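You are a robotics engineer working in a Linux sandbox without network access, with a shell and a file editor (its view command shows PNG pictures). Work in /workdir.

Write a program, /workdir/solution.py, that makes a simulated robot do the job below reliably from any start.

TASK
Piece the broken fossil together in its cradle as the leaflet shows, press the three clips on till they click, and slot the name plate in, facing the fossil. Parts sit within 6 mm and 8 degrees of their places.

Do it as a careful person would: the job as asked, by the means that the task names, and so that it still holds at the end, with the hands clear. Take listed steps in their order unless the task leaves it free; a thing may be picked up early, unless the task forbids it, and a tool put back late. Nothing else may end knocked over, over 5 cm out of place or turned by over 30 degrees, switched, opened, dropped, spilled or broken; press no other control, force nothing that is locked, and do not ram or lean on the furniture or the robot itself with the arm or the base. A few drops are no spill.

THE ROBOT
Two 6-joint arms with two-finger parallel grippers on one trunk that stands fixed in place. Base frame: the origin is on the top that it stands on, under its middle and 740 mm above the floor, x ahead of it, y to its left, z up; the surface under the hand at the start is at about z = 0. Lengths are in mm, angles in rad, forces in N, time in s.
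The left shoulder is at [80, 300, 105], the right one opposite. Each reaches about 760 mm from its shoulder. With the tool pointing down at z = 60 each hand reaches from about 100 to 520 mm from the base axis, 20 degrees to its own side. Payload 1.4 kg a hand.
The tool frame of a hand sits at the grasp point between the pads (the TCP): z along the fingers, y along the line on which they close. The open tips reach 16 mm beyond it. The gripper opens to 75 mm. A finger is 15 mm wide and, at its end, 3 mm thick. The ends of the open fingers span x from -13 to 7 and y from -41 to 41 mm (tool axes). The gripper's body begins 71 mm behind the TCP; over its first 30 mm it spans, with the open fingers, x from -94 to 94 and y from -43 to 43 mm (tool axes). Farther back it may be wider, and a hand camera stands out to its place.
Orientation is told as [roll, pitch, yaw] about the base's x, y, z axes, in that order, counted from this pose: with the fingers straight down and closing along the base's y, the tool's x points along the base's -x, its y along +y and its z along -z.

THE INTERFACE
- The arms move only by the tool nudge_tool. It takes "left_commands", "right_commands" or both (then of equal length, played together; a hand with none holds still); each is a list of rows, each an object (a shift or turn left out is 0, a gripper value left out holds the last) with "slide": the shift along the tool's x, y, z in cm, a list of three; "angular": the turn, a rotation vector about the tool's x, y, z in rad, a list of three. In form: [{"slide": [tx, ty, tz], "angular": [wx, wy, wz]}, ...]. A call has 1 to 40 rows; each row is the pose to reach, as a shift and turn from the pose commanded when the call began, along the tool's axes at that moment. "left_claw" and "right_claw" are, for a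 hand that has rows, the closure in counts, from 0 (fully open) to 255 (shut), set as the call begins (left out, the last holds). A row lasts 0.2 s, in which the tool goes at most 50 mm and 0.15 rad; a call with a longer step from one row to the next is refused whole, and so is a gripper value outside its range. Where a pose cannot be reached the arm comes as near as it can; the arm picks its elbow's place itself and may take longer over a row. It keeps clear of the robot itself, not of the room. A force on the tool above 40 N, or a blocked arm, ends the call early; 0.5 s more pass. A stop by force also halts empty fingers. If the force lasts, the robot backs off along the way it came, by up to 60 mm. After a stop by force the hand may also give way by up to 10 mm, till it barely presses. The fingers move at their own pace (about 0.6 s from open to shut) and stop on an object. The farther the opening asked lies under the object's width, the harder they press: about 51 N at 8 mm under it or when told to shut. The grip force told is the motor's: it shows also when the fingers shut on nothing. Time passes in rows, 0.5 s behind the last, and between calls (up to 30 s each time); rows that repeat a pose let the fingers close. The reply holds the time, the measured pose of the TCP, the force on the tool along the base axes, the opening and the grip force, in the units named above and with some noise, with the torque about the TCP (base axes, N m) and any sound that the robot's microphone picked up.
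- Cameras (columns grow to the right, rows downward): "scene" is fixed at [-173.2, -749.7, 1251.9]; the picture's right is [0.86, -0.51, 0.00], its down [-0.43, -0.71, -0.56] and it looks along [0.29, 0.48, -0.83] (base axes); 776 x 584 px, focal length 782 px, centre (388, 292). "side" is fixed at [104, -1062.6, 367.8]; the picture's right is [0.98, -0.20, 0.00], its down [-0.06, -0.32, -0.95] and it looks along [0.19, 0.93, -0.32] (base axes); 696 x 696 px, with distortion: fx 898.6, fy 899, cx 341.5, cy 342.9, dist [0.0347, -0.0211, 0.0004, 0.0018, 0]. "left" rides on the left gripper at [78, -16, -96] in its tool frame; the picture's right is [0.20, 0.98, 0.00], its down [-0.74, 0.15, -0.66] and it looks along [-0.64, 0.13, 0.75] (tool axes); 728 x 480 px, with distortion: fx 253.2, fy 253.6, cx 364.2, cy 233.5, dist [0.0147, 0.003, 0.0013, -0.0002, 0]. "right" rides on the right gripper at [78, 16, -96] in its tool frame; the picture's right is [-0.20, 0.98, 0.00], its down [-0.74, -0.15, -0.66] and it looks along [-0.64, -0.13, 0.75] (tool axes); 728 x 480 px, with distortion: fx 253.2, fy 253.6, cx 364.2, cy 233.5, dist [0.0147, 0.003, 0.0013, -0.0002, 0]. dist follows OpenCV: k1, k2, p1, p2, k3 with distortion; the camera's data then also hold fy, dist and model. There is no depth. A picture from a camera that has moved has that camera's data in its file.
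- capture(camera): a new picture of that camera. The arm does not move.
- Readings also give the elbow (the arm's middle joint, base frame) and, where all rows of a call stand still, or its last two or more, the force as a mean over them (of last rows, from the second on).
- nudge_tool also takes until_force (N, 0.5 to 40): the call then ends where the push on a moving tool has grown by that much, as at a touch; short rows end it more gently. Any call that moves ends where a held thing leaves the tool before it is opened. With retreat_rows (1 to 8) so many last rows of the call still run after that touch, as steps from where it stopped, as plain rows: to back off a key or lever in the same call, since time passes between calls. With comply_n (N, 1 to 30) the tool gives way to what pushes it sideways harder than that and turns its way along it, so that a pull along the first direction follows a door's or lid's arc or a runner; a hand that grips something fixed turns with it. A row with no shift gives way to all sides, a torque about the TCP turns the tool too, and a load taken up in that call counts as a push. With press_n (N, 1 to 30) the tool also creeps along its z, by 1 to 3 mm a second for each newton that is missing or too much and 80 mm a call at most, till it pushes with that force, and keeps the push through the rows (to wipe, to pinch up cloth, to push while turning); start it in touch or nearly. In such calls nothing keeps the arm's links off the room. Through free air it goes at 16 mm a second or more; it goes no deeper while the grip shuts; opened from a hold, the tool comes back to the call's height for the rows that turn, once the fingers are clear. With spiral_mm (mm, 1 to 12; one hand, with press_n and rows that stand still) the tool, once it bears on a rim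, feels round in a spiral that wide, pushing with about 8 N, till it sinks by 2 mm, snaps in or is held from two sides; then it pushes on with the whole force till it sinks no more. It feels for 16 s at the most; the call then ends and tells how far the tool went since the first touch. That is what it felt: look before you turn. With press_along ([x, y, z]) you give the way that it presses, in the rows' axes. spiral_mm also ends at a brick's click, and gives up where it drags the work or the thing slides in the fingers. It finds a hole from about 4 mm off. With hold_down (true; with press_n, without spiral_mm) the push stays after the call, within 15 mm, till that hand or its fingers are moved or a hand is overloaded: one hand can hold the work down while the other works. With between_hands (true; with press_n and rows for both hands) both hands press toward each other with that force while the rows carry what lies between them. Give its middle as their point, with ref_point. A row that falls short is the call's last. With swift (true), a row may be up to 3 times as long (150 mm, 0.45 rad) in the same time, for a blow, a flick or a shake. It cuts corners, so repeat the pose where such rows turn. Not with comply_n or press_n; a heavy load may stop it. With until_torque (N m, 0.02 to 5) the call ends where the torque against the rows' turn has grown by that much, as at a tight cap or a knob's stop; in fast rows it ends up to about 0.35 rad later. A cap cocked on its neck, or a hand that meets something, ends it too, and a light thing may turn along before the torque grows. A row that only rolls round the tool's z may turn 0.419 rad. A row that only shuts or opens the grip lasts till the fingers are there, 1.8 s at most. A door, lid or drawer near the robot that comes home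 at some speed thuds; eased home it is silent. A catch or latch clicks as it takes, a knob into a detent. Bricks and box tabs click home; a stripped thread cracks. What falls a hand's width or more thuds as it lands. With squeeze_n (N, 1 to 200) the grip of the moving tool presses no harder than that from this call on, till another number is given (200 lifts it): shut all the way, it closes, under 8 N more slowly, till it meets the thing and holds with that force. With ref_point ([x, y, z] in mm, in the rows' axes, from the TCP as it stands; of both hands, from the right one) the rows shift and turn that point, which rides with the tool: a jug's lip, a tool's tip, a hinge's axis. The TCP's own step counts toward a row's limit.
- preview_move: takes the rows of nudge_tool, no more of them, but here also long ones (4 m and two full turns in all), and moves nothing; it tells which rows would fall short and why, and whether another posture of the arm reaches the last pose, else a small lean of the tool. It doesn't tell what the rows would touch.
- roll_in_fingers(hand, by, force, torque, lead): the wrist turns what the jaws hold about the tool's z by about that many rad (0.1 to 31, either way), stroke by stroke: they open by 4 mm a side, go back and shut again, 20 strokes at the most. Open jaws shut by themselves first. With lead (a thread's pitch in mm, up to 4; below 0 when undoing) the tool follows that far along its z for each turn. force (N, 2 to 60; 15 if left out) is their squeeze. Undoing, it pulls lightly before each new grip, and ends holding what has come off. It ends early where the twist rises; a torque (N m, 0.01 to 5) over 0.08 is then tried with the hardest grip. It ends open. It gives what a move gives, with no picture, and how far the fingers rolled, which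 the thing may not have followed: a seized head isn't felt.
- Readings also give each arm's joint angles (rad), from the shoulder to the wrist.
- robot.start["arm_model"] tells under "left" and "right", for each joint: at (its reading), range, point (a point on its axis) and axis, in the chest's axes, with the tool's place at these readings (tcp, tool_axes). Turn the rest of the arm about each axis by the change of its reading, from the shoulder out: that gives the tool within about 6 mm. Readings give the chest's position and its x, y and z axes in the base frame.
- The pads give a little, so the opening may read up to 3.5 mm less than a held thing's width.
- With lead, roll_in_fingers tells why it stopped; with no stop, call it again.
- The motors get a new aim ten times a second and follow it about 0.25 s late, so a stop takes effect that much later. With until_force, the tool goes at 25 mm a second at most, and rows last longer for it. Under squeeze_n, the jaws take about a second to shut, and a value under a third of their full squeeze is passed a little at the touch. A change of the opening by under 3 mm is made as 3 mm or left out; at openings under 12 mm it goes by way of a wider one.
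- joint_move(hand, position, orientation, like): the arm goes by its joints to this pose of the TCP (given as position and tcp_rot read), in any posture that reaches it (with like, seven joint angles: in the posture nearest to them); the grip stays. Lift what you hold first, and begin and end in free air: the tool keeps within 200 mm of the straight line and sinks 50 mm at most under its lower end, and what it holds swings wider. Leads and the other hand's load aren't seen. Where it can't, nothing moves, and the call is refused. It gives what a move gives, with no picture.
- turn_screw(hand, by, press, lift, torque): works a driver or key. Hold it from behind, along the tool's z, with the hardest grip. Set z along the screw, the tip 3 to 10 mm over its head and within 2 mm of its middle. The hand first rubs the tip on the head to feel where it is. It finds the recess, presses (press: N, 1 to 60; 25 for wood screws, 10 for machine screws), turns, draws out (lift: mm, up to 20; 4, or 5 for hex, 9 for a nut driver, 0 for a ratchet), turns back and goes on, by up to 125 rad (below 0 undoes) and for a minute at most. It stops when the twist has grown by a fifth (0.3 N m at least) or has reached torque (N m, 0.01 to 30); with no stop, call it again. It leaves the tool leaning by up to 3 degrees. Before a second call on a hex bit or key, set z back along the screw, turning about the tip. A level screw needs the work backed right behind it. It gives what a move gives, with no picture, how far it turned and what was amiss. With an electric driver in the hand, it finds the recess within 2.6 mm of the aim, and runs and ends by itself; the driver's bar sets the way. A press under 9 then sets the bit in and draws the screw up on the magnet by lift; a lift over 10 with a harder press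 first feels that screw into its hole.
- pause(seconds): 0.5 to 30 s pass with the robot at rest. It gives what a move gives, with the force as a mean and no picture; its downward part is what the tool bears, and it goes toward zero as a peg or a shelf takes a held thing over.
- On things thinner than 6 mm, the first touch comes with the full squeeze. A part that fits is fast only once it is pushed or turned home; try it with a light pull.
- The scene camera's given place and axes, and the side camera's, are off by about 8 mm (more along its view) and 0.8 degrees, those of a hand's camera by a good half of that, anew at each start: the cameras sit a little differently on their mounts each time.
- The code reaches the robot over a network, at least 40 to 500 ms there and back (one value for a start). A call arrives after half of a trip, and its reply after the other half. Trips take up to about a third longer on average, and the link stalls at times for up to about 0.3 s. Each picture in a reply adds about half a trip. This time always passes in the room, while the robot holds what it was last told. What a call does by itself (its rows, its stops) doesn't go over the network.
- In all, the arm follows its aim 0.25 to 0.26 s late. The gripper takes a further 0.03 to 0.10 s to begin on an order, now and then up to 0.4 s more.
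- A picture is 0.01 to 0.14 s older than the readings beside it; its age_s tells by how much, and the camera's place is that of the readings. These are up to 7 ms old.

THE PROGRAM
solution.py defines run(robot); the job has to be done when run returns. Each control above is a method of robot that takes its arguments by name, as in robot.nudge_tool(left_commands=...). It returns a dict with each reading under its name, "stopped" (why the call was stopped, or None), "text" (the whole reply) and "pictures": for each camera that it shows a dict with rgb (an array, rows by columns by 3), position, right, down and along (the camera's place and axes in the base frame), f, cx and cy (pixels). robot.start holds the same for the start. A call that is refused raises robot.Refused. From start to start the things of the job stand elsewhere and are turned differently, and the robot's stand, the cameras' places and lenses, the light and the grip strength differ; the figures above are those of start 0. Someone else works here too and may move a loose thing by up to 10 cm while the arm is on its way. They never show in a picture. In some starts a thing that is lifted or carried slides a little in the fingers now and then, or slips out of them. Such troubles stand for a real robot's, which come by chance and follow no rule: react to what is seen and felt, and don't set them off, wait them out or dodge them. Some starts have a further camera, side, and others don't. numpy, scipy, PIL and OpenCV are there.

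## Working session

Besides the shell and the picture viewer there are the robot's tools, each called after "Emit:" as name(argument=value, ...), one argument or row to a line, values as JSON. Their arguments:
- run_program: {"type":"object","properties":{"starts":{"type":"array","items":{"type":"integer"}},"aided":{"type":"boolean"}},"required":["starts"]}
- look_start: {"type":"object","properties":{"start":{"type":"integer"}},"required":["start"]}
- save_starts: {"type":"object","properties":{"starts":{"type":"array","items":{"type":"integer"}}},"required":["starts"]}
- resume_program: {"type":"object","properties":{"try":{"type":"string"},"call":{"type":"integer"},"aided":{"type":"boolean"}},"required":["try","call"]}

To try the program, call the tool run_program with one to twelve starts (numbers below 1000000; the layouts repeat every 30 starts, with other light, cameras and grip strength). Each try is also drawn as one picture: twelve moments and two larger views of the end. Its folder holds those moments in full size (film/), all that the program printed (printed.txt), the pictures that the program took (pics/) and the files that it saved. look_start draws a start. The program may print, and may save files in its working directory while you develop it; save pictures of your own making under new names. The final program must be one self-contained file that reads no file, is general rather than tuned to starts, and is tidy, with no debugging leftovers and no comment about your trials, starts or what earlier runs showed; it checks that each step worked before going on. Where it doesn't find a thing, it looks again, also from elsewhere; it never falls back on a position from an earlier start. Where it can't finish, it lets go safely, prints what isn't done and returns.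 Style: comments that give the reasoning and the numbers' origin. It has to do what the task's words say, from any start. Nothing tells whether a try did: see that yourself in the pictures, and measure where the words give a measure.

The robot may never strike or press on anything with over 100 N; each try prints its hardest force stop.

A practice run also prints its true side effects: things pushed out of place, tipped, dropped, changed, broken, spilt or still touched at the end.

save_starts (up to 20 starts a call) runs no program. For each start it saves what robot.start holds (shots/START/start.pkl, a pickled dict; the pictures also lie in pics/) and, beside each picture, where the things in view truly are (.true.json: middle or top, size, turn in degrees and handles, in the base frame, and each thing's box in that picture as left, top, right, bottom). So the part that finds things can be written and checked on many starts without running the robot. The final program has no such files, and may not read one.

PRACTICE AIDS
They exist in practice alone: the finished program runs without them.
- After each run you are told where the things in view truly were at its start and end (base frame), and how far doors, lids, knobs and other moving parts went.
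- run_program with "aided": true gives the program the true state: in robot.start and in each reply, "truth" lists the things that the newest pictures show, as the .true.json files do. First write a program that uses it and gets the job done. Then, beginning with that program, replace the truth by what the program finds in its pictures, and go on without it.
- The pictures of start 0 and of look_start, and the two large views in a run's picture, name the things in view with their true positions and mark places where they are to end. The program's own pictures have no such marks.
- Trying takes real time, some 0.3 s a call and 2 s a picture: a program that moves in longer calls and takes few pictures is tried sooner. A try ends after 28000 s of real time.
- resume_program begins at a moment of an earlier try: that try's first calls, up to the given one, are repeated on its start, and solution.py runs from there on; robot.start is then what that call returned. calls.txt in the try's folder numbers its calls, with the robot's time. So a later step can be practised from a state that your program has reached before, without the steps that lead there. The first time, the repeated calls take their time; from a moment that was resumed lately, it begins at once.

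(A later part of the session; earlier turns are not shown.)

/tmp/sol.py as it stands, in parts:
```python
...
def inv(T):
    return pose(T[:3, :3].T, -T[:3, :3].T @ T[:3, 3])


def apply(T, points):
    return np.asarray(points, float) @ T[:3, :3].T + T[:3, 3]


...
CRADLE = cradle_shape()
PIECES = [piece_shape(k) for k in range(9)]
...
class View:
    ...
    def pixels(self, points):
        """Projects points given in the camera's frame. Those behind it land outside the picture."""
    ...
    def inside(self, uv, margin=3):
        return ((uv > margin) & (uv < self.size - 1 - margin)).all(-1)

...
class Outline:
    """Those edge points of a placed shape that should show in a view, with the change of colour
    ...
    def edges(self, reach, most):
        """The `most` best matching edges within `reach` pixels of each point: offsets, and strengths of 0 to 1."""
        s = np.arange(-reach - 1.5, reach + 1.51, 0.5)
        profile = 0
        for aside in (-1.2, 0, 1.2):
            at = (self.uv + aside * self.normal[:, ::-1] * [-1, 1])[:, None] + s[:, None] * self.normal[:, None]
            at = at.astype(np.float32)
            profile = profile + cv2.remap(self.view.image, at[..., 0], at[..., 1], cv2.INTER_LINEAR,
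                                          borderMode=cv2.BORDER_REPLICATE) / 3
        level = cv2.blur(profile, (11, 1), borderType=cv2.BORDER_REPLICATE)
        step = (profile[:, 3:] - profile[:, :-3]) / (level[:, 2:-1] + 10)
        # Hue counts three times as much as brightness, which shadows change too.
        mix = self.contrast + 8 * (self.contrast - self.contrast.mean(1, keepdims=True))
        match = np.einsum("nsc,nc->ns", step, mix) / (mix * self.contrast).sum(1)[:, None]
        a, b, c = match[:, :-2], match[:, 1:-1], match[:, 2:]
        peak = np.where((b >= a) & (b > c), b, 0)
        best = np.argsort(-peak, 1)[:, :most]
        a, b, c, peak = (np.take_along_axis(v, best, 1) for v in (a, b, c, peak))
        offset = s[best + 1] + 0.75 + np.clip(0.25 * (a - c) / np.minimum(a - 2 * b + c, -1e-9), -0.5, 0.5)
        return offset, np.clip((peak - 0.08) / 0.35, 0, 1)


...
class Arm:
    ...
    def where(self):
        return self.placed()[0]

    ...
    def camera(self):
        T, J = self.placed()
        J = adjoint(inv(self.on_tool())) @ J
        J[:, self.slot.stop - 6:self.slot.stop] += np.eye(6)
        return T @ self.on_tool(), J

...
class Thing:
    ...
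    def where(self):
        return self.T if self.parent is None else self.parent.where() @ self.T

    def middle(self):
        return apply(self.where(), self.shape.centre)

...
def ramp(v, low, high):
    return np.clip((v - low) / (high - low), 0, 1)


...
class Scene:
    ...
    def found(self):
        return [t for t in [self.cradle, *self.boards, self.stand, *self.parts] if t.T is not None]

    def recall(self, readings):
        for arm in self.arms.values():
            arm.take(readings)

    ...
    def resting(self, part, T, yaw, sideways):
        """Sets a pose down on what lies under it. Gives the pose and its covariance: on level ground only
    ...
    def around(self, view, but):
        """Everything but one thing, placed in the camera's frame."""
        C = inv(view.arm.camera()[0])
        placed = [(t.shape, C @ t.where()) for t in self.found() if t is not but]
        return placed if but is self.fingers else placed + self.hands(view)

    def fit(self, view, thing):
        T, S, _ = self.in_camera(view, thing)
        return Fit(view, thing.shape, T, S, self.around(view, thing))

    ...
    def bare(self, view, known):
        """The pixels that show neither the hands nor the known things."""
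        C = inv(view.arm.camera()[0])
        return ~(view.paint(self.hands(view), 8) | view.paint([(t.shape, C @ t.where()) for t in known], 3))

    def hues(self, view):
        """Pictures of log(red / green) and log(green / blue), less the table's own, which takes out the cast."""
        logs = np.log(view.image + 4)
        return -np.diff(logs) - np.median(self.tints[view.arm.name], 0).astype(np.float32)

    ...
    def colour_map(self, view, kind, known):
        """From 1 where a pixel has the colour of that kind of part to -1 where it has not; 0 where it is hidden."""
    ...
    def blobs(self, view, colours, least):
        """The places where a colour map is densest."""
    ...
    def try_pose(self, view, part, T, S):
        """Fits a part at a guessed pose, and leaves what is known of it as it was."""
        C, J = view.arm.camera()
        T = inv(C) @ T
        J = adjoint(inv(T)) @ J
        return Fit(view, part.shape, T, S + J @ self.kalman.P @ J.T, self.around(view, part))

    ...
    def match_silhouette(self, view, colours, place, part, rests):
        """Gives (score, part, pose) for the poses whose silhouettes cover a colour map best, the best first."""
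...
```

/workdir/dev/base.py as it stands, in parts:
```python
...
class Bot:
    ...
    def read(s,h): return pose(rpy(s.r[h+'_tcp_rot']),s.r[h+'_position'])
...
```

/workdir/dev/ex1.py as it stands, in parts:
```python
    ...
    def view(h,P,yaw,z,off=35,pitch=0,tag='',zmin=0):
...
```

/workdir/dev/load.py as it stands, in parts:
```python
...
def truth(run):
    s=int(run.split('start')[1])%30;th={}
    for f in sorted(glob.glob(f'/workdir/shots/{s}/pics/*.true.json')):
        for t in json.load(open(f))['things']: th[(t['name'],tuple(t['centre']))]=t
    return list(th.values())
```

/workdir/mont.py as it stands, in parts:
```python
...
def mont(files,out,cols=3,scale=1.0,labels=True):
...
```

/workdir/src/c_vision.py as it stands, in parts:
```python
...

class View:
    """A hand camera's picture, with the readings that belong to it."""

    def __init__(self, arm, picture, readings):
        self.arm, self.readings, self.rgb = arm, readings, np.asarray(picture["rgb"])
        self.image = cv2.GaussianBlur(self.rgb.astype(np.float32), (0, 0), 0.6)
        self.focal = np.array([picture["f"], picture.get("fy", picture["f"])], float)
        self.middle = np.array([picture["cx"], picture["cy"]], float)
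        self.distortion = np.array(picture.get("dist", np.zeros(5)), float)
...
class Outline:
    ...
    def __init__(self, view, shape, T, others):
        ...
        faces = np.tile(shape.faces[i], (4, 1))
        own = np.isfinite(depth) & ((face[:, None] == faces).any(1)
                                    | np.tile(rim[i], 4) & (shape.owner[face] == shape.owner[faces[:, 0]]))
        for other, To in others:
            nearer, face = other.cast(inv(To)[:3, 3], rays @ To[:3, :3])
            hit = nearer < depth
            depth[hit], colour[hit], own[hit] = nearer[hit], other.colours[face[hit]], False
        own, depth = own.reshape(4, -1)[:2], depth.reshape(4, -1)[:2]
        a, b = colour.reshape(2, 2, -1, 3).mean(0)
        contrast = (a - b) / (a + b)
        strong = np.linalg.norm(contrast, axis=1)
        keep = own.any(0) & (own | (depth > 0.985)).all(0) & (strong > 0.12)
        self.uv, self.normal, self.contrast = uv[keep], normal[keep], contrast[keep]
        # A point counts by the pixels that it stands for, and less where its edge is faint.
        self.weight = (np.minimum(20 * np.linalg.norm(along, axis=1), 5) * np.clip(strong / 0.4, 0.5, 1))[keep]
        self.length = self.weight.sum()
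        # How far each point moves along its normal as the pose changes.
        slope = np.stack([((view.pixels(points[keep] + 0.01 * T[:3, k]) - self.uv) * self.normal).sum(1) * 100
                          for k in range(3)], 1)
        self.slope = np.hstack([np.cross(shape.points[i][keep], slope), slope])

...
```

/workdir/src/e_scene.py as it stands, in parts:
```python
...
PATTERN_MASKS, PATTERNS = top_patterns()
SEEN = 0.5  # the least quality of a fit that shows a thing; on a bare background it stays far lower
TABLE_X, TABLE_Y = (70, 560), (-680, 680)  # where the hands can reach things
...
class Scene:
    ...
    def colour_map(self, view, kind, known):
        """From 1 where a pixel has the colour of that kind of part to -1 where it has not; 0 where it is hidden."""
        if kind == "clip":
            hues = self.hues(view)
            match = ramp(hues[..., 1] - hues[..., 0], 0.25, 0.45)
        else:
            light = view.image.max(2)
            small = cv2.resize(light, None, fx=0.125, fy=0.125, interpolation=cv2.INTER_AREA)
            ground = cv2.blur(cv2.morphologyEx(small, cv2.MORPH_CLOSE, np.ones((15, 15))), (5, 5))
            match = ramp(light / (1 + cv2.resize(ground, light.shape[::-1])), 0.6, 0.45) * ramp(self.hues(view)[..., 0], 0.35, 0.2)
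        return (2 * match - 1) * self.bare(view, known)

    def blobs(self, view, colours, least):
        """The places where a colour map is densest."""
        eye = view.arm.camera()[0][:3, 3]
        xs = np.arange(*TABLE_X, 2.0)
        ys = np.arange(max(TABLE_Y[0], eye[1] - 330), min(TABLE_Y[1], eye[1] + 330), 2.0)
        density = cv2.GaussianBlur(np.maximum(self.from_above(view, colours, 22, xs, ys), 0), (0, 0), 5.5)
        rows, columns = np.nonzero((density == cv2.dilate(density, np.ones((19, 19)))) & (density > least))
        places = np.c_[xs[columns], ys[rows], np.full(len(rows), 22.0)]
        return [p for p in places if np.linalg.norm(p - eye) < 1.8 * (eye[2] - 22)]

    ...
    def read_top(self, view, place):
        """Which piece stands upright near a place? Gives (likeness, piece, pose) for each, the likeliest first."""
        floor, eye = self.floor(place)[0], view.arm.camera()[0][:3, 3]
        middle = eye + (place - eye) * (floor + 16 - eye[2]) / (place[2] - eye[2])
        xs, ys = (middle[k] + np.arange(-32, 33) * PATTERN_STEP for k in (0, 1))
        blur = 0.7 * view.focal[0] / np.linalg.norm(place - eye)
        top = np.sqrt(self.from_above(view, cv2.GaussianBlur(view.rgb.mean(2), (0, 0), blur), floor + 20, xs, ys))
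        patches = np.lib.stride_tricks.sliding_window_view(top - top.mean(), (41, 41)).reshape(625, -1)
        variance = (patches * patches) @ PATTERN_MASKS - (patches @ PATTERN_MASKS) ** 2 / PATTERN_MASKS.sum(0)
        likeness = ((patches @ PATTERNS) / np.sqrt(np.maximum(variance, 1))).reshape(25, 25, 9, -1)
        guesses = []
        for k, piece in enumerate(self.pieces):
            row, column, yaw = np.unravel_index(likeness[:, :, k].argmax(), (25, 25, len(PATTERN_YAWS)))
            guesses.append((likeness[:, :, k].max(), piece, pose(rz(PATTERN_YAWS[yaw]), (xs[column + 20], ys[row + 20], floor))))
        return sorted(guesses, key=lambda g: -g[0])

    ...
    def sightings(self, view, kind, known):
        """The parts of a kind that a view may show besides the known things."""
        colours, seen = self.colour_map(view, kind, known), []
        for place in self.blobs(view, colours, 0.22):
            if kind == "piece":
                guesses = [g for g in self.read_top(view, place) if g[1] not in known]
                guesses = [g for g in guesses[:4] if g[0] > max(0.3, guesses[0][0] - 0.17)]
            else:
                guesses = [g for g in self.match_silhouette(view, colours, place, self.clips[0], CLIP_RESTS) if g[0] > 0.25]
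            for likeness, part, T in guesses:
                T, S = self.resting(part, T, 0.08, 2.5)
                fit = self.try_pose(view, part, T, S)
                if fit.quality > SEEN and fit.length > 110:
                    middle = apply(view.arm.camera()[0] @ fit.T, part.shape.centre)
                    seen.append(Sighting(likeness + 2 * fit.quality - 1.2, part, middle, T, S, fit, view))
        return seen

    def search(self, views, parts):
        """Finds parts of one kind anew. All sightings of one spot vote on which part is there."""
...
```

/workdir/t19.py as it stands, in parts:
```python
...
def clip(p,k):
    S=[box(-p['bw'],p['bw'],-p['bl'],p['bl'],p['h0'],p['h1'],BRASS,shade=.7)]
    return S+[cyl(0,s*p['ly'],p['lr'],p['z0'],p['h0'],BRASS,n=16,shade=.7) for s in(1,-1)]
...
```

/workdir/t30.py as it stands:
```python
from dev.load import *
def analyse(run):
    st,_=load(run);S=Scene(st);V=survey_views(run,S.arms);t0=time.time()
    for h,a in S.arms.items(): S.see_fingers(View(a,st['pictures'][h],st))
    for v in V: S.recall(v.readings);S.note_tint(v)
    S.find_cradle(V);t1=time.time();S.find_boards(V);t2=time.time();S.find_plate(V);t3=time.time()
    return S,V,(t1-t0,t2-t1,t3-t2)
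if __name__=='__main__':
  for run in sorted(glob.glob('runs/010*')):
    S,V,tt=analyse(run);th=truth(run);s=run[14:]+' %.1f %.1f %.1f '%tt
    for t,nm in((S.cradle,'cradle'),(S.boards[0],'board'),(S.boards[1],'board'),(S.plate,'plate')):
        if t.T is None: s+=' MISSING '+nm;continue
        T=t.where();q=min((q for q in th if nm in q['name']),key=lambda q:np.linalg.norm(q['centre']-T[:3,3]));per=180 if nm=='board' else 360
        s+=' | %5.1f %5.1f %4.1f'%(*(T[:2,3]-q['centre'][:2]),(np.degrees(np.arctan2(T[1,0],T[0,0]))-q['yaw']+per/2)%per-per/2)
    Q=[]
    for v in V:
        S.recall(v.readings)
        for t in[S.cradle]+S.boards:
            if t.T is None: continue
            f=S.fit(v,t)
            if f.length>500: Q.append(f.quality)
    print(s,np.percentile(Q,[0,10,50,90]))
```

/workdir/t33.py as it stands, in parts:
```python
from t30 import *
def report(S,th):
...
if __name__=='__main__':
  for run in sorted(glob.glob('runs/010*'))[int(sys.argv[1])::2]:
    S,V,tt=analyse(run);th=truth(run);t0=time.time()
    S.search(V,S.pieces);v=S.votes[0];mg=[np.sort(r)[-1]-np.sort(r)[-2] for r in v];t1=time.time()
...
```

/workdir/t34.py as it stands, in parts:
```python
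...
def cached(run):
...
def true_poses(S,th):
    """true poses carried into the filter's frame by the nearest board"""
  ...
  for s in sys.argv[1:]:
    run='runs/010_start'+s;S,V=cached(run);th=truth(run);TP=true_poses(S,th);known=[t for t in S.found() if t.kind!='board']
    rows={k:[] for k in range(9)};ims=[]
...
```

View /workdir/v/a.png

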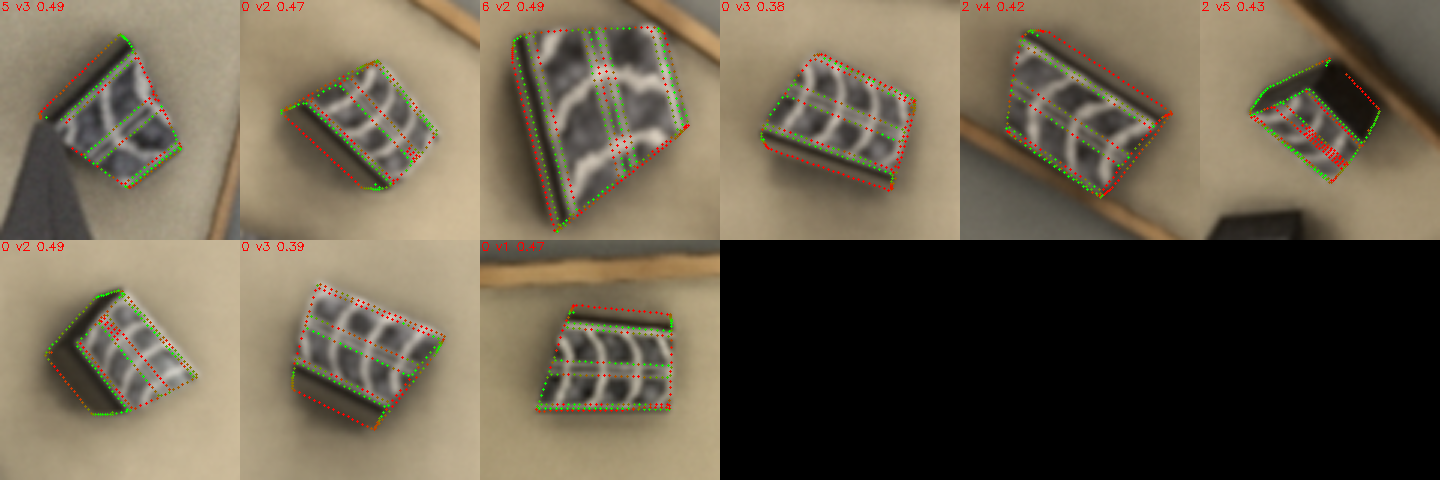

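```bash
cd /workdir && cat > t36.py <<'E'
from t34 import *
import sol
G=1;CONST=0
def edges(self, reach, most):
        s = np.arange(-reach - 1.5, reach + 1.51, 0.5)
        profile = 0
        for aside in (-1.2, 0, 1.2):
            at = (self.uv + aside * self.normal[:, ::-1] * [-1, 1])[:, None] + s[:, None] * self.normal[:, None]
            at = at.astype(np.float32)
            profile = profile + cv2.remap(self.view.image, at[..., 0], at[..., 1], cv2.INTER_LINEAR,
                                          borderMode=cv2.BORDER_REPLICATE) / 3
        con=self.contrast
        if G!=1:
            profile=(profile+10)**G;r=((1+con)/(1-con))**G;con=(r-1)/(r+1)
        else: profile=profile+10
        level = cv2.blur(profile, (11, 1), borderType=cv2.BORDER_REPLICATE)[:,2:-1]
        if CONST and reach<3: level=profile.mean(1,keepdims=True)
        step = (profile[:, 3:] - profile[:, :-3]) / level
        mix = con + 8 * (con - con.mean(1, keepdims=True))
        match = np.einsum("nsc,nc->ns", step, mix) / (mix * con).sum(1)[:, None]
        a, b, c = match[:, :-2], match[:, 1:-1], match[:, 2:]
        peak = np.where((b >= a) & (b > c), b, 0)
        best = np.argsort(-peak, 1)[:, :most]
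        a, b, c, peak = (np.take_along_axis(v, best, 1) for v in (a, b, c, peak))
        offset = s[best + 1] + 0.75 + np.clip(0.25 * (a - c) / np.minimum(a - 2 * b + c, -1e-9), -0.5, 0.5)
        return offset, np.clip((peak - 0.08) / 0.35, 0, 1)
sol.Outline.edges=edges
for s in sys.argv[1:]:
  run='runs/010_start'+s;S,V=cached(run);th=truth(run);TP=true_poses(S,th)
  for G,CONST in((1,0),(1,1),(1.5,1),(2.2,1)):
    Q=[];B=[];QC=[];BC=[]
    for i,v in enumerate(V):
        S.recall(v.readings);C=v.arm.camera()[0]
        def bias(shape,f,t):
            o=Outline(v,shape,f.T,S.around(v,t));off,stg=o.edges(2.5,1);m=(stg[:,0]>.5)&(abs(o.contrast.mean(1))>.3)
            return np.median(off[m,0]*np.sign(o.contrast.mean(1))[m]) if m.sum()>10 else np.nan
        f=S.fit(v,S.cradle)
        if f.length>800: QC.append(f.quality);BC.append(bias(CRADLE,f,S.cradle))
        for k in range(9):
            c=apply(TP[k],PIECES[k].centre);uv=v.pixels(apply(inv(C),c));eye=C[:3,3]
            if not v.inside(uv,25) or not S.bare(v,[])[int(uv[1]),int(uv[0])] or np.linalg.norm(c-eye)>1.5*(eye[2]-22): continue
            T,Sg=S.resting(S.pieces[k],TP[k],0.08,2.5);f=S.try_pose(v,S.pieces[k],T,Sg);Q.append(f.quality);B.append(bias(PIECES[k],f,S.pieces[k]))
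    print(s,G,CONST,'piece q %.3f bias %.2f  cradle q %.3f bias %.2f'%(np.mean(Q),np.nanmean(B),np.mean(QC),np.nanmean(BC)))
E
export OMP_NUM_THREADS=1 OPENBLAS_NUM_THREADS=1; python t36.py 24 3 1 12 2>&1 | grep -v Warn
```

```text
24 1 0 piece q 0.562 bias -0.37  cradle q 0.658 bias -0.39
24 1 1 piece q 0.588 bias -0.26  cradle q 0.673 bias -0.08
24 1.5 1 piece q 0.623 bias -0.16  cradle q 0.677 bias 0.19
24 2.2 1 piece q 0.651 bias -0.05  cradle q 0.663 bias 0.41
3 1 0 piece q 0.569 bias -0.39  cradle q 0.729 bias -0.29
3 1 1 piece q 0.602 bias -0.26  cradle q 0.747 bias -0.13
3 1.5 1 piece q 0.637 bias -0.14  cradle q 0.747 bias 0.08
3 2.2 1 piece q 0.666 bias -0.01  cradle q 0.723 bias 0.29
1 1 0 piece q 0.766 bias -0.18  cradle q 0.759 bias -0.33
1 1 1 piece q 0.779 bias -0.09  cradle q 0.778 bias -0.11
1 1.5 1 piece q 0.791 bias -0.00  cradle q 0.785 bias 0.11
1 2.2 1 piece q 0.793 bias 0.10  cradle q 0.778 bias 0.35
12 1 0 piece q 0.779 bias -0.15  cradle q 0.753 bias -0.18
12 1 1 piece q 0.788 bias -0.08  cradle q 0.754 bias 0.03
12 1.5 1 piece q 0.798 bias 0.01  cradle q 0.743 bias 0.20
12 2.2 1 piece q 0.803 bias 0.09  cradle q 0.718 bias 0.43
```

```bash
cd /workdir && python - <<'E'
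s=open('src/c_vision.py').read()
s=s.replace("a, b = colour.reshape(2, 2, -1, 3).mean(0)","a, b = colour.reshape(2, 2, -1, 3).mean(0) ** GAMMA")
s=s.replace("(strong > 0.12)","(strong > 0.15)").replace("np.clip(strong / 0.4, 0.5, 1)","np.clip(strong / 0.5, 0.5, 1)")
s=s.replace("""        level = cv2.blur(profile, (11, 1), borderType=cv2.BORDER_REPLICATE)
        step = (profile[:, 3:] - profile[:, :-3]) / (level[:, 2:-1] + 10)
""","""        profile = (profile + 10) ** GAMMA
        level = profile.mean(1, keepdims=True) if reach < 3 else cv2.blur(profile, (11, 1))[:, 2:-1]
        step = (profile[:, 3:] - profile[:, :-3]) / level
""")
s=s.replace("class View:","GAMMA = 1.3  # blur moves an edge toward its dark side, unless the brightness is raised to about this power\n\n\nclass View:")
open('src/c_vision.py','w').write(s)
E
cat > t37.py <<'E'
from t34 import *
import sol
def cm(self,view,lo,hi,op):
    light = view.image.max(2)
    small = cv2.resize(light, None, fx=0.125, fy=0.125, interpolation=cv2.INTER_AREA)
    ground = cv2.blur(cv2.morphologyEx(small, cv2.MORPH_CLOSE, np.ones((15, 15))), (5, 5))
    dark=cv2.erode(light,np.ones((op,op)))
    match = ramp(dark / (1 + cv2.resize(ground, light.shape[::-1])), lo,hi) * ramp(self.hues(view)[..., 0], 0.35, 0.2)
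    return (2*match-1)*self.bare(view,known)
opts=[(0.6,0.45,1,0.22),(0.7,0.55,1,0.22),(0.65,0.5,3,0.22),(0.65,0.5,5,0.3),(0.7,0.55,5,0.3),(0.7,0.5,7,0.3),(0.62,0.48,7,0.3)]
R=np.zeros((len(opts),4));D=[[] for o in opts]
for s in sys.argv[1:]:
    run='runs/010_start'+s;S,V=cached(run);th=truth(run);TP=true_poses(S,th);known=[t for t in S.found() if t.kind!='board']
    for i,v in enumerate(V):
      S.recall(v.readings);C=v.arm.camera()[0];bare=S.bare(v,[])
      for j,o in enumerate(opts):
        bl=S.blobs(v,cm(S,v,*o[:3]),o[3]);R[j,2]+=sum(min(np.linalg.norm(p-T[:3,3]) for T in TP.values())>40 for p in bl);R[j,3]+=1
        for k in range(9):
            c=apply(TP[k],PIECES[k].centre);uv=v.pixels(apply(inv(C),c));eye=C[:3,3]
            if not v.inside(uv,25) or not bare[int(uv[1]),int(uv[0])] or np.linalg.norm(c-eye)>1.6*(eye[2]-22): continue
            d=min([np.linalg.norm(p-c) for p in bl]+[99]);R[j,0]+=1;R[j,1]+=d<13;D[j].append(d)
for o,r,d in zip(opts,R,D): print(o,r,np.percentile(d,[50,75,90]))
E
export OMP_NUM_THREADS=1 OPENBLAS_NUM_THREADS=1; python t37.py 24 3 19 27 1 12 2>&1 | grep -v Warn
```

```text
(0.6, 0.45, 1, 0.22) [211.  65. 130. 108.] [15.1  18.44 59.44]
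(0.7, 0.55, 1, 0.22) [211.  95. 265. 108.] [13.45 15.67 18.97]
(0.65, 0.5, 3, 0.22) [211. 133. 234. 108.] [11.09 14.22 17.54]
(0.65, 0.5, 5, 0.3) [211. 167. 226. 108.] [ 8.44 12.17 16.33]
(0.7, 0.55, 5, 0.3) [211. 177. 327. 108.] [ 7.43 10.74 15.03]
(0.7, 0.5, 7, 0.3) [211. 181. 313. 108.] [ 6.67 10.46 14.84]
(0.62, 0.48, 7, 0.3) [211. 175. 255. 108.] [ 7.47 11.37 15.67]
```

```bash
cd /workdir && python - <<'E'
s=open('src/e_scene.py').read()
s=s.replace("""            match = ramp(light / (1 + cv2.resize(ground, light.shape[::-1])), 0.6, 0.45) * ramp(self.hues(view)[..., 0], 0.35, 0.2)
""","""            dark = cv2.erode(light, np.ones((5, 5))) / (1 + cv2.resize(ground, light.shape[::-1]))
            match = ramp(dark, 0.68, 0.52) * ramp(self.hues(view)[..., 0], 0.35, 0.2)
""")
s=s.replace("self.blobs(view, colours, 0.22)","self.blobs(view, colours, 0.3 if kind == 'piece' else 0.15)")
s=s.replace("(floor + 16 - eye[2]) / (place[2] - eye[2])\n        xs, ys = (middle[k] + np.arange(-32, 33)","(floor + 11 - eye[2]) / (place[2] - eye[2])\n        xs, ys = (middle[k] + np.arange(-32, 33)")
s=s.replace("SEEN = 0.5 ","SEEN = 0.45 ")
open('src/e_scene.py','w').write(s)
E
rm /tmp/S_*; sed -i 's/from t30 import \*/from t34 import */; s/S,V,tt=analyse(run)/S,V=cached(run)/' t33.py
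export OMP_NUM_THREADS=1 OPENBLAS_NUM_THREADS=1; (python t33.py 0 > /tmp/o0 2>&1 & sleep 1; python t33.py 1 > /tmp/o1 2>&1; wait); cat /tmp/o0 /tmp/o1
```

```text
runs/010_start1 11.7 2.8 plate True top [2.27 2.29 1.88 2.55 2.67 1.98 2.42 1.87 1.45] margin [1.28 1.67 1.57 1.54 2.44 1.84 1.64 1.18 1.45] clips [2.56 1.44 0.9 ] 
    (-10,-1,-0|1,0) (-11,1,-0|-0,0) (-10,0,-0|-0,0) (-11,0,-1|-0,0) (-11,-1,-1|-0,0) (-10,-1,-1|-0,2) (-10,-1,-3|-1,-0) (-11,0,-1|-0,0) (-10,1,-1|-1,0)
    (-11,-0,1|94/90) (-12,1,1|6/7) (-12,0,3|94/90) nclips 3
runs/010_start12 13.8 2.4 plate True top [1.67 2.07 2.68 1.35 2.11 1.82 2.43 2.03 2.23] margin [1.45 1.61 1.31 0.71 1.41 1.46 1.95 1.51 1.84] clips [3.13 0.94 0.24 0.64 1.21] 
    (-5,4,-1|1,0) (5,4,-0|2,0) (-6,6,-0|1,0) (-4,3,-1|1,0) (5,7,-1|1,0) (-7,3,-1|1,1) (-4,7,-1|1,0) (6,6,-1|2,0) (-6,5,-1|1,0)
    (8,4,2|8/7) (9,7,2|7/7) (7,11,-1|90/90) nclips 3
runs/010_start19 10.9 2.6 plate True top [1.13 2.03 2.07 1.28 1.74 1.3  1.35 1.26 0.96] margin [1.13 2.03 1.1  0.82 1.44 1.3  1.35 1.26 0.96] clips [2.39 1.51 0.61] 
    (1,-0,-0|-0,0) (2,-1,-0|1,0) (0,1,-0|0,0) (0,0,-1|-0,0) (2,-0,-0|-0,0) (1,2,-1|0,0) (1,0,-1|0,0) (2,-1,-1|0,0) (0,1,-1|-0,0)
    (2,-1,2|6/7) (2,-0,-1|90/90) (2,-1,-1|90/90) nclips 3
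runs/010_start24 11.7 2.5 plate True top [0.86 1.31 1.78 1.43 1.2  1.51 1.21 0.75 1.66] margin [0.86 0.83 1.23 0.97 0.5  1.12 0.97 0.75 1.66] clips [2.15 1.43 1.91] 
    (-6,6,-0|1,0) (7,8,-1|1,0) (-9,6,-0|1,0) (-7,4,1|2,0) (3,7,-1|1,0) (-8,8,-1|1,0) (-7,7,-1|1,0) (4,6,-1|1,0) (-7,6,-1|1,0)
    (6,7,-1|90/90) (2,7,-8|5/7) (3,6,-1|90/90) nclips 3
runs/010_start3 10.5 1.7 plate True top [1.4  1.6  1.92 1.3  1.56 0.48 1.92 1.41 0.33 1.27] margin [1.4  1.6  1.1  1.3  1.56 0.11 1.79 0.85 0.33 1.27] clips [0.33] 
    (-5,-4,-0|-1,0) (-11,-2,-0|-1,0) (-4,-5,-0|-0,0) (-5,-3,-1|-1,0) (-11,-4,-1|-0,0) (-6,-3,-1|-1,0) (-5,-5,-1|-0,0) (-11,-3,-1|-1,0) (-5,-3,-1|-1,0)
    MISSING[217.0, -526.0, 15.0] MISSING[227.0, -608.0, 6.0] (-13,-5,-1|90/90) nclips 1
runs/010_start7 14.0 1.7 plate True top [2.37 2.31 2.11 2.39 1.4  2.27 1.61 1.06 1.66] margin [1.98 1.43 1.42 1.96 1.11 1.35 1.24 0.9  1.58] clips [1.55 1.15] 
    (4,-2,-1|-1,0) (-4,-1,-0|-1,0) (4,-4,2|-1,1) (1,-2,-0|-1,2) (-3,-4,-1|-0,0) (4,-1,-0|-0,2) (3,-4,-1|-1,0) (-3,-3,-1|-1,0) (4,-3,-1|-1,0)
    MISSING[230.0, -515.0, 21.0] (-5,-3,-1|90/90) (-6,-3,2|7/7) nclips 2
runs/010_start10 12.3 1.8 plate True top [1.85 2.06 1.65 1.84 1.96 1.86 1.3  1.93 1.23] margin [1.   1.44 1.37 1.84 1.14 0.84 0.87 1.41 1.07] clips [0.9  1.27] 
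    (-1,1,-0|-0,0) (-5,1,-0|-0,0) (-1,1,-0|-1,0) (-3,-0,-1|0,3) (-3,-0,-1|-0,0) (-2,1,-1|-0,0) (-2,-0,-1|-0,-0) (-4,1,-1|-0,0) (-1,1,-1|0,0)
    MISSING[232.0, -527.0, 21.0] (-5,-0,-0|0/0) (-6,1,2|100/90) nclips 2
runs/010_start15 12.9 2.1 plate True top [2.42 1.94 2.17 1.81 1.96 1.81 2.2  1.52 1.6 ] margin [1.32 1.58 1.56 1.62 1.54 1.3  1.91 0.97 1.6 ] clips [1.22 1.59 1.32] 
    (-6,3,-0|1,0) (-0,3,-0|1,0) (-6,4,-0|0,0) (-4,3,1|1,0) (0,4,-1|1,0) (-6,3,-1|1,0) (-6,4,-1|1,0) (-0,3,-1|1,0) (-5,4,-1|0,0)
    (1,2,1|6/7) (1,3,1|85/90) (1,5,1|7/7) nclips 3
runs/010_start22 12.2 3.0 plate True top [1.76 1.73 1.85 0.99 1.2  1.16 2.26 1.62 1.35] margin [1.76 1.51 1.43 0.68 1.2  1.16 1.86 0.99 1.2 ] clips [2.03 2.14 2.3  0.32] 
    WRONG(-12,-16,10|1,2) (-18,1,-0|-1,0) (-6,1,-1|-2,0) (-8,-1,-1|-1,0) (-18,-1,-0|-1,0) (-5,2,-1|-2,0) (-7,-3,-1|-1,1) (-18,-1,-1|-1,0) (-6,-2,-1|-1,0)
    (-20,-2,-1|90/90) (-19,-1,-1|90/90) (-19,-4,-0|7/7) nclips 3
runs/010_start27 10.5 2.1 plate True top [1.17 1.44 2.17 1.36 0.84 1.39 0.85 0.46 0.72] margin [0.54 1.44 1.39 0.92 0.84 1.27 0.85 0.31 0.72] clips [2.29 1.96] 
    (-11,1,-0|-0,0) (-8,2,-1|-0,0) (-11,2,-0|-0,0) (-11,1,-1|0,0) (-9,2,-1|-0,0) (-12,1,-1|-1,0) (-11,1,-1|-0,0) (-8,-0,-3|1,2) (-9,1,-4|0,1)
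    (-10,2,-0|0/0) (-10,2,-1|90/90) MISSING[195.0, -591.0, 6.0] nclips 2
runs/010_start4 13.0 3.3 plate True top [1.9  1.42 1.95 2.23 1.52 2.27 1.77 1.78 1.06] margin [1.53 0.69 1.59 1.06 0.93 2.27 1.77 1.13 1.06] clips [2.26 1.68 0.83] 
    (15,-5,-0|-2,0) (-4,-3,-0|-1,0) (19,-7,-0|-1,0) (16,-3,-0|-2,0) (-2,-5,-1|-1,0) (18,-3,-1|-1,0) (16,-8,-1|-1,0) (-3,-3,-1|-1,0) (18,-5,-1|-2,0)
    (-5,-2,1|7/7) (-1,0,-1|90/90) (-3,-5,-2|6/7) nclips 3
runs/010_start8 13.7 2.5 plate True top [2.03 1.98 1.84 2.21 1.52 1.64 1.97 1.58] margin [1.75 1.54 1.67 1.3  1.13 0.32 1.7  1.58] clips [1.69 2.16 0.78] 
    MISSING[135.0, 130.0, 16.0] (-9,-2,-0|-0,0) (-6,-1,-0|-1,0) (-7,-1,-1|-0,0) (-8,-3,-1|-0,0) (-5,1,1|-2,4) (-6,-1,-2|-0,1) (-9,-2,-1|-1,0) (-7,-1,-1|-1,0)
    (-11,-1,3|86/90) (-10,-2,1|7/7) (-9,-2,-1|90/90) nclips 3
```

```bash
cd /workdir && cat > t38.py <<'E'
from t34 import *
ims=[]
for s in sys.argv[1:]:
    run='runs/010_start'+s;S,V=cached(run);th=truth(run);TP=true_poses(S,th);known=[t for t in S.found() if t.kind!='board']
    for i,v in enumerate(V):
        S.recall(v.readings);C=v.arm.camera()[0];col=S.colour_map(v,'clip',known);bl=S.blobs(v,col,0.15)
        for k in range(9,12):
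            c=apply(TP[k],CLIP.centre);uv=v.pixels(apply(inv(C),c));eye=C[:3,3]
            if not v.inside(uv,10) or np.linalg.norm(c-eye)>1.8*(eye[2]-22): continue
            b=[p for p in bl if np.linalg.norm(p-c)<50]
            g=max([x[0] for p in b for x in S.match_silhouette(v,col,p,S.clips[0],CLIP_RESTS)]+[0])
            T,Sg=S.resting(S.clips[0],TP[k],0.08,2.5);f=S.try_pose(v,S.clips[0],T,Sg)
            u,w=uv.astype(int);im=np.pad(v.rgb,((70,70),(70,70),(0,0)))[w:w+140,u:u+140,::-1].copy()
            cv2.putText(im,'%s:%d v%d %d %.2f/%.2f'%(s,k,i,len(b),g,f.quality),(1,10),0,0.36,(0,0,255),1);ims.append(im)
            ims.append(np.dstack([np.pad(col,70)[w:w+140,u:u+140]*127+128]*3).astype(np.uint8))
mont(ims,'v/a.png',12)
E
python t38.py 3 7 10 27
```

```text
(no output)
```

View /workdir/v/a.png

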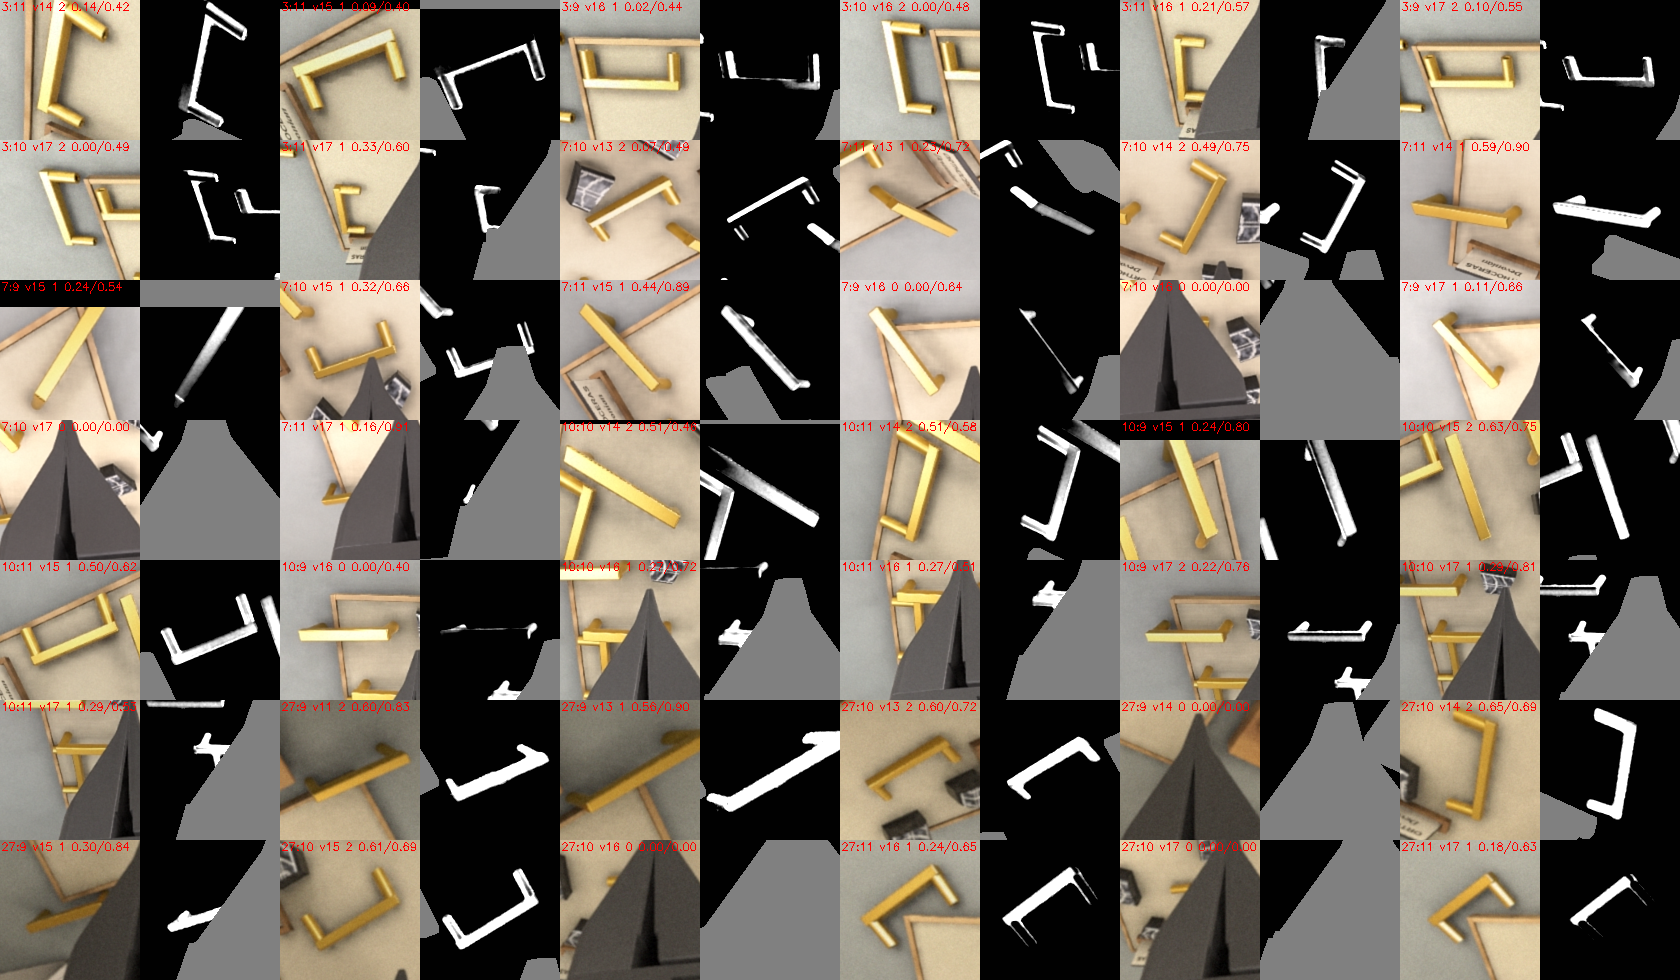

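```bash
cd /workdir && python - <<'E'
s=open('src/e_scene.py').read()
s=s.replace("""            match = ramp(hues[..., 1] - hues[..., 0], 0.25, 0.45)
""","""            glare = 0.5 * ramp(view.image[..., 1], 215, 235)
            match = np.maximum(ramp(hues[..., 1] - hues[..., 0], 0.14, 0.28), glare)
            match = cv2.morphologyEx(match, cv2.MORPH_CLOSE, np.ones((5, 5)))
""")
s=s.replace("self.blobs(view, colours, 0.3 if kind == 'piece' else 0.15)","self.blobs(view, colours, 0.3)")
s=s.replace("density = cv2.GaussianBlur(np.maximum(self.from_above","density = cv2.GaussianBlur(np.maximum(self.from_above")
open('src/e_scene.py','w').write(s)
E
python t38.py 3 7 10 27; cat > t39.py <<'E'
from t33 import *
for run in sorted(glob.glob('runs/010*')):
    S,V=cached(run);th=truth(run);t0=time.time()
    S.search(V,S.clips)
    print(run,'%.1f'%(time.time()-t0),'clips',S.votes[0][:,0],report(S,th).split('\n')[1],flush=True)
E
python t39.py
```

```text
runs/010_start1 3.9 clips [3.83 2.1  1.57]     (-11,-1,1|94/90) (-12,0,1|7/7) (-12,0,3|94/90) nclips 3
runs/010_start10 2.5 clips [1.38 1.57 1.78]     (-4,2,1|7/7) (-4,0,-0|0/0) (-6,2,7|90/90) nclips 3
runs/010_start12 2.8 clips [3.7  1.49 0.43 1.7 ]     (8,3,2|8/7) (9,6,2|7/7) (7,10,-1|90/90) nclips 3
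runs/010_start15 2.1 clips [1.35 2.23 1.74]     (-0,1,2|5/7) (-0,1,1|85/90) (-0,2,1|7/7) nclips 3
runs/010_start19 3.0 clips [2.82 1.92 1.  ]     (2,-0,2|6/7) (2,-0,-1|90/90) (2,-1,-1|90/90) nclips 3
runs/010_start22 2.9 clips [2.71 2.45 2.26 0.39]     (-20,-1,-1|90/90) (27,9,-1|90/90) (-20,-3,0|7/7) nclips 3
runs/010_start24 2.9 clips [2.71 1.84 2.61]     (5,6,-1|90/90) (2,3,-1|8/7) (2,5,-1|90/90) nclips 3
runs/010_start27 2.9 clips [2.97 2.31 0.15 1.32]     (-9,2,-0|0/0) (-10,2,-1|90/90) (-10,2,-1|90/90) nclips 3
runs/010_start3 2.9 clips [0.23 0.44 1.04 0.6 ]     (-13,-3,-1|90/90) (-15,-2,-1|90/90) (-15,-5,-1|90/90) nclips 3
runs/010_start4 3.5 clips [2.91 1.87 1.98]     (-4,-1,1|7/7) (0,2,-1|90/90) (-2,-4,-3|6/7) nclips 3
runs/010_start7 2.2 clips [2.09 1.74 0.84 0.22]     (-7,-0,0|7/7) (-6,-3,-1|90/90) (-7,-3,2|7/7) nclips 3
runs/010_start8 2.8 clips [2.51 1.2  2.65]     (-10,-2,1|97/90) (-9,-2,1|7/7) (-9,-2,-1|90/90) nclips 3
```

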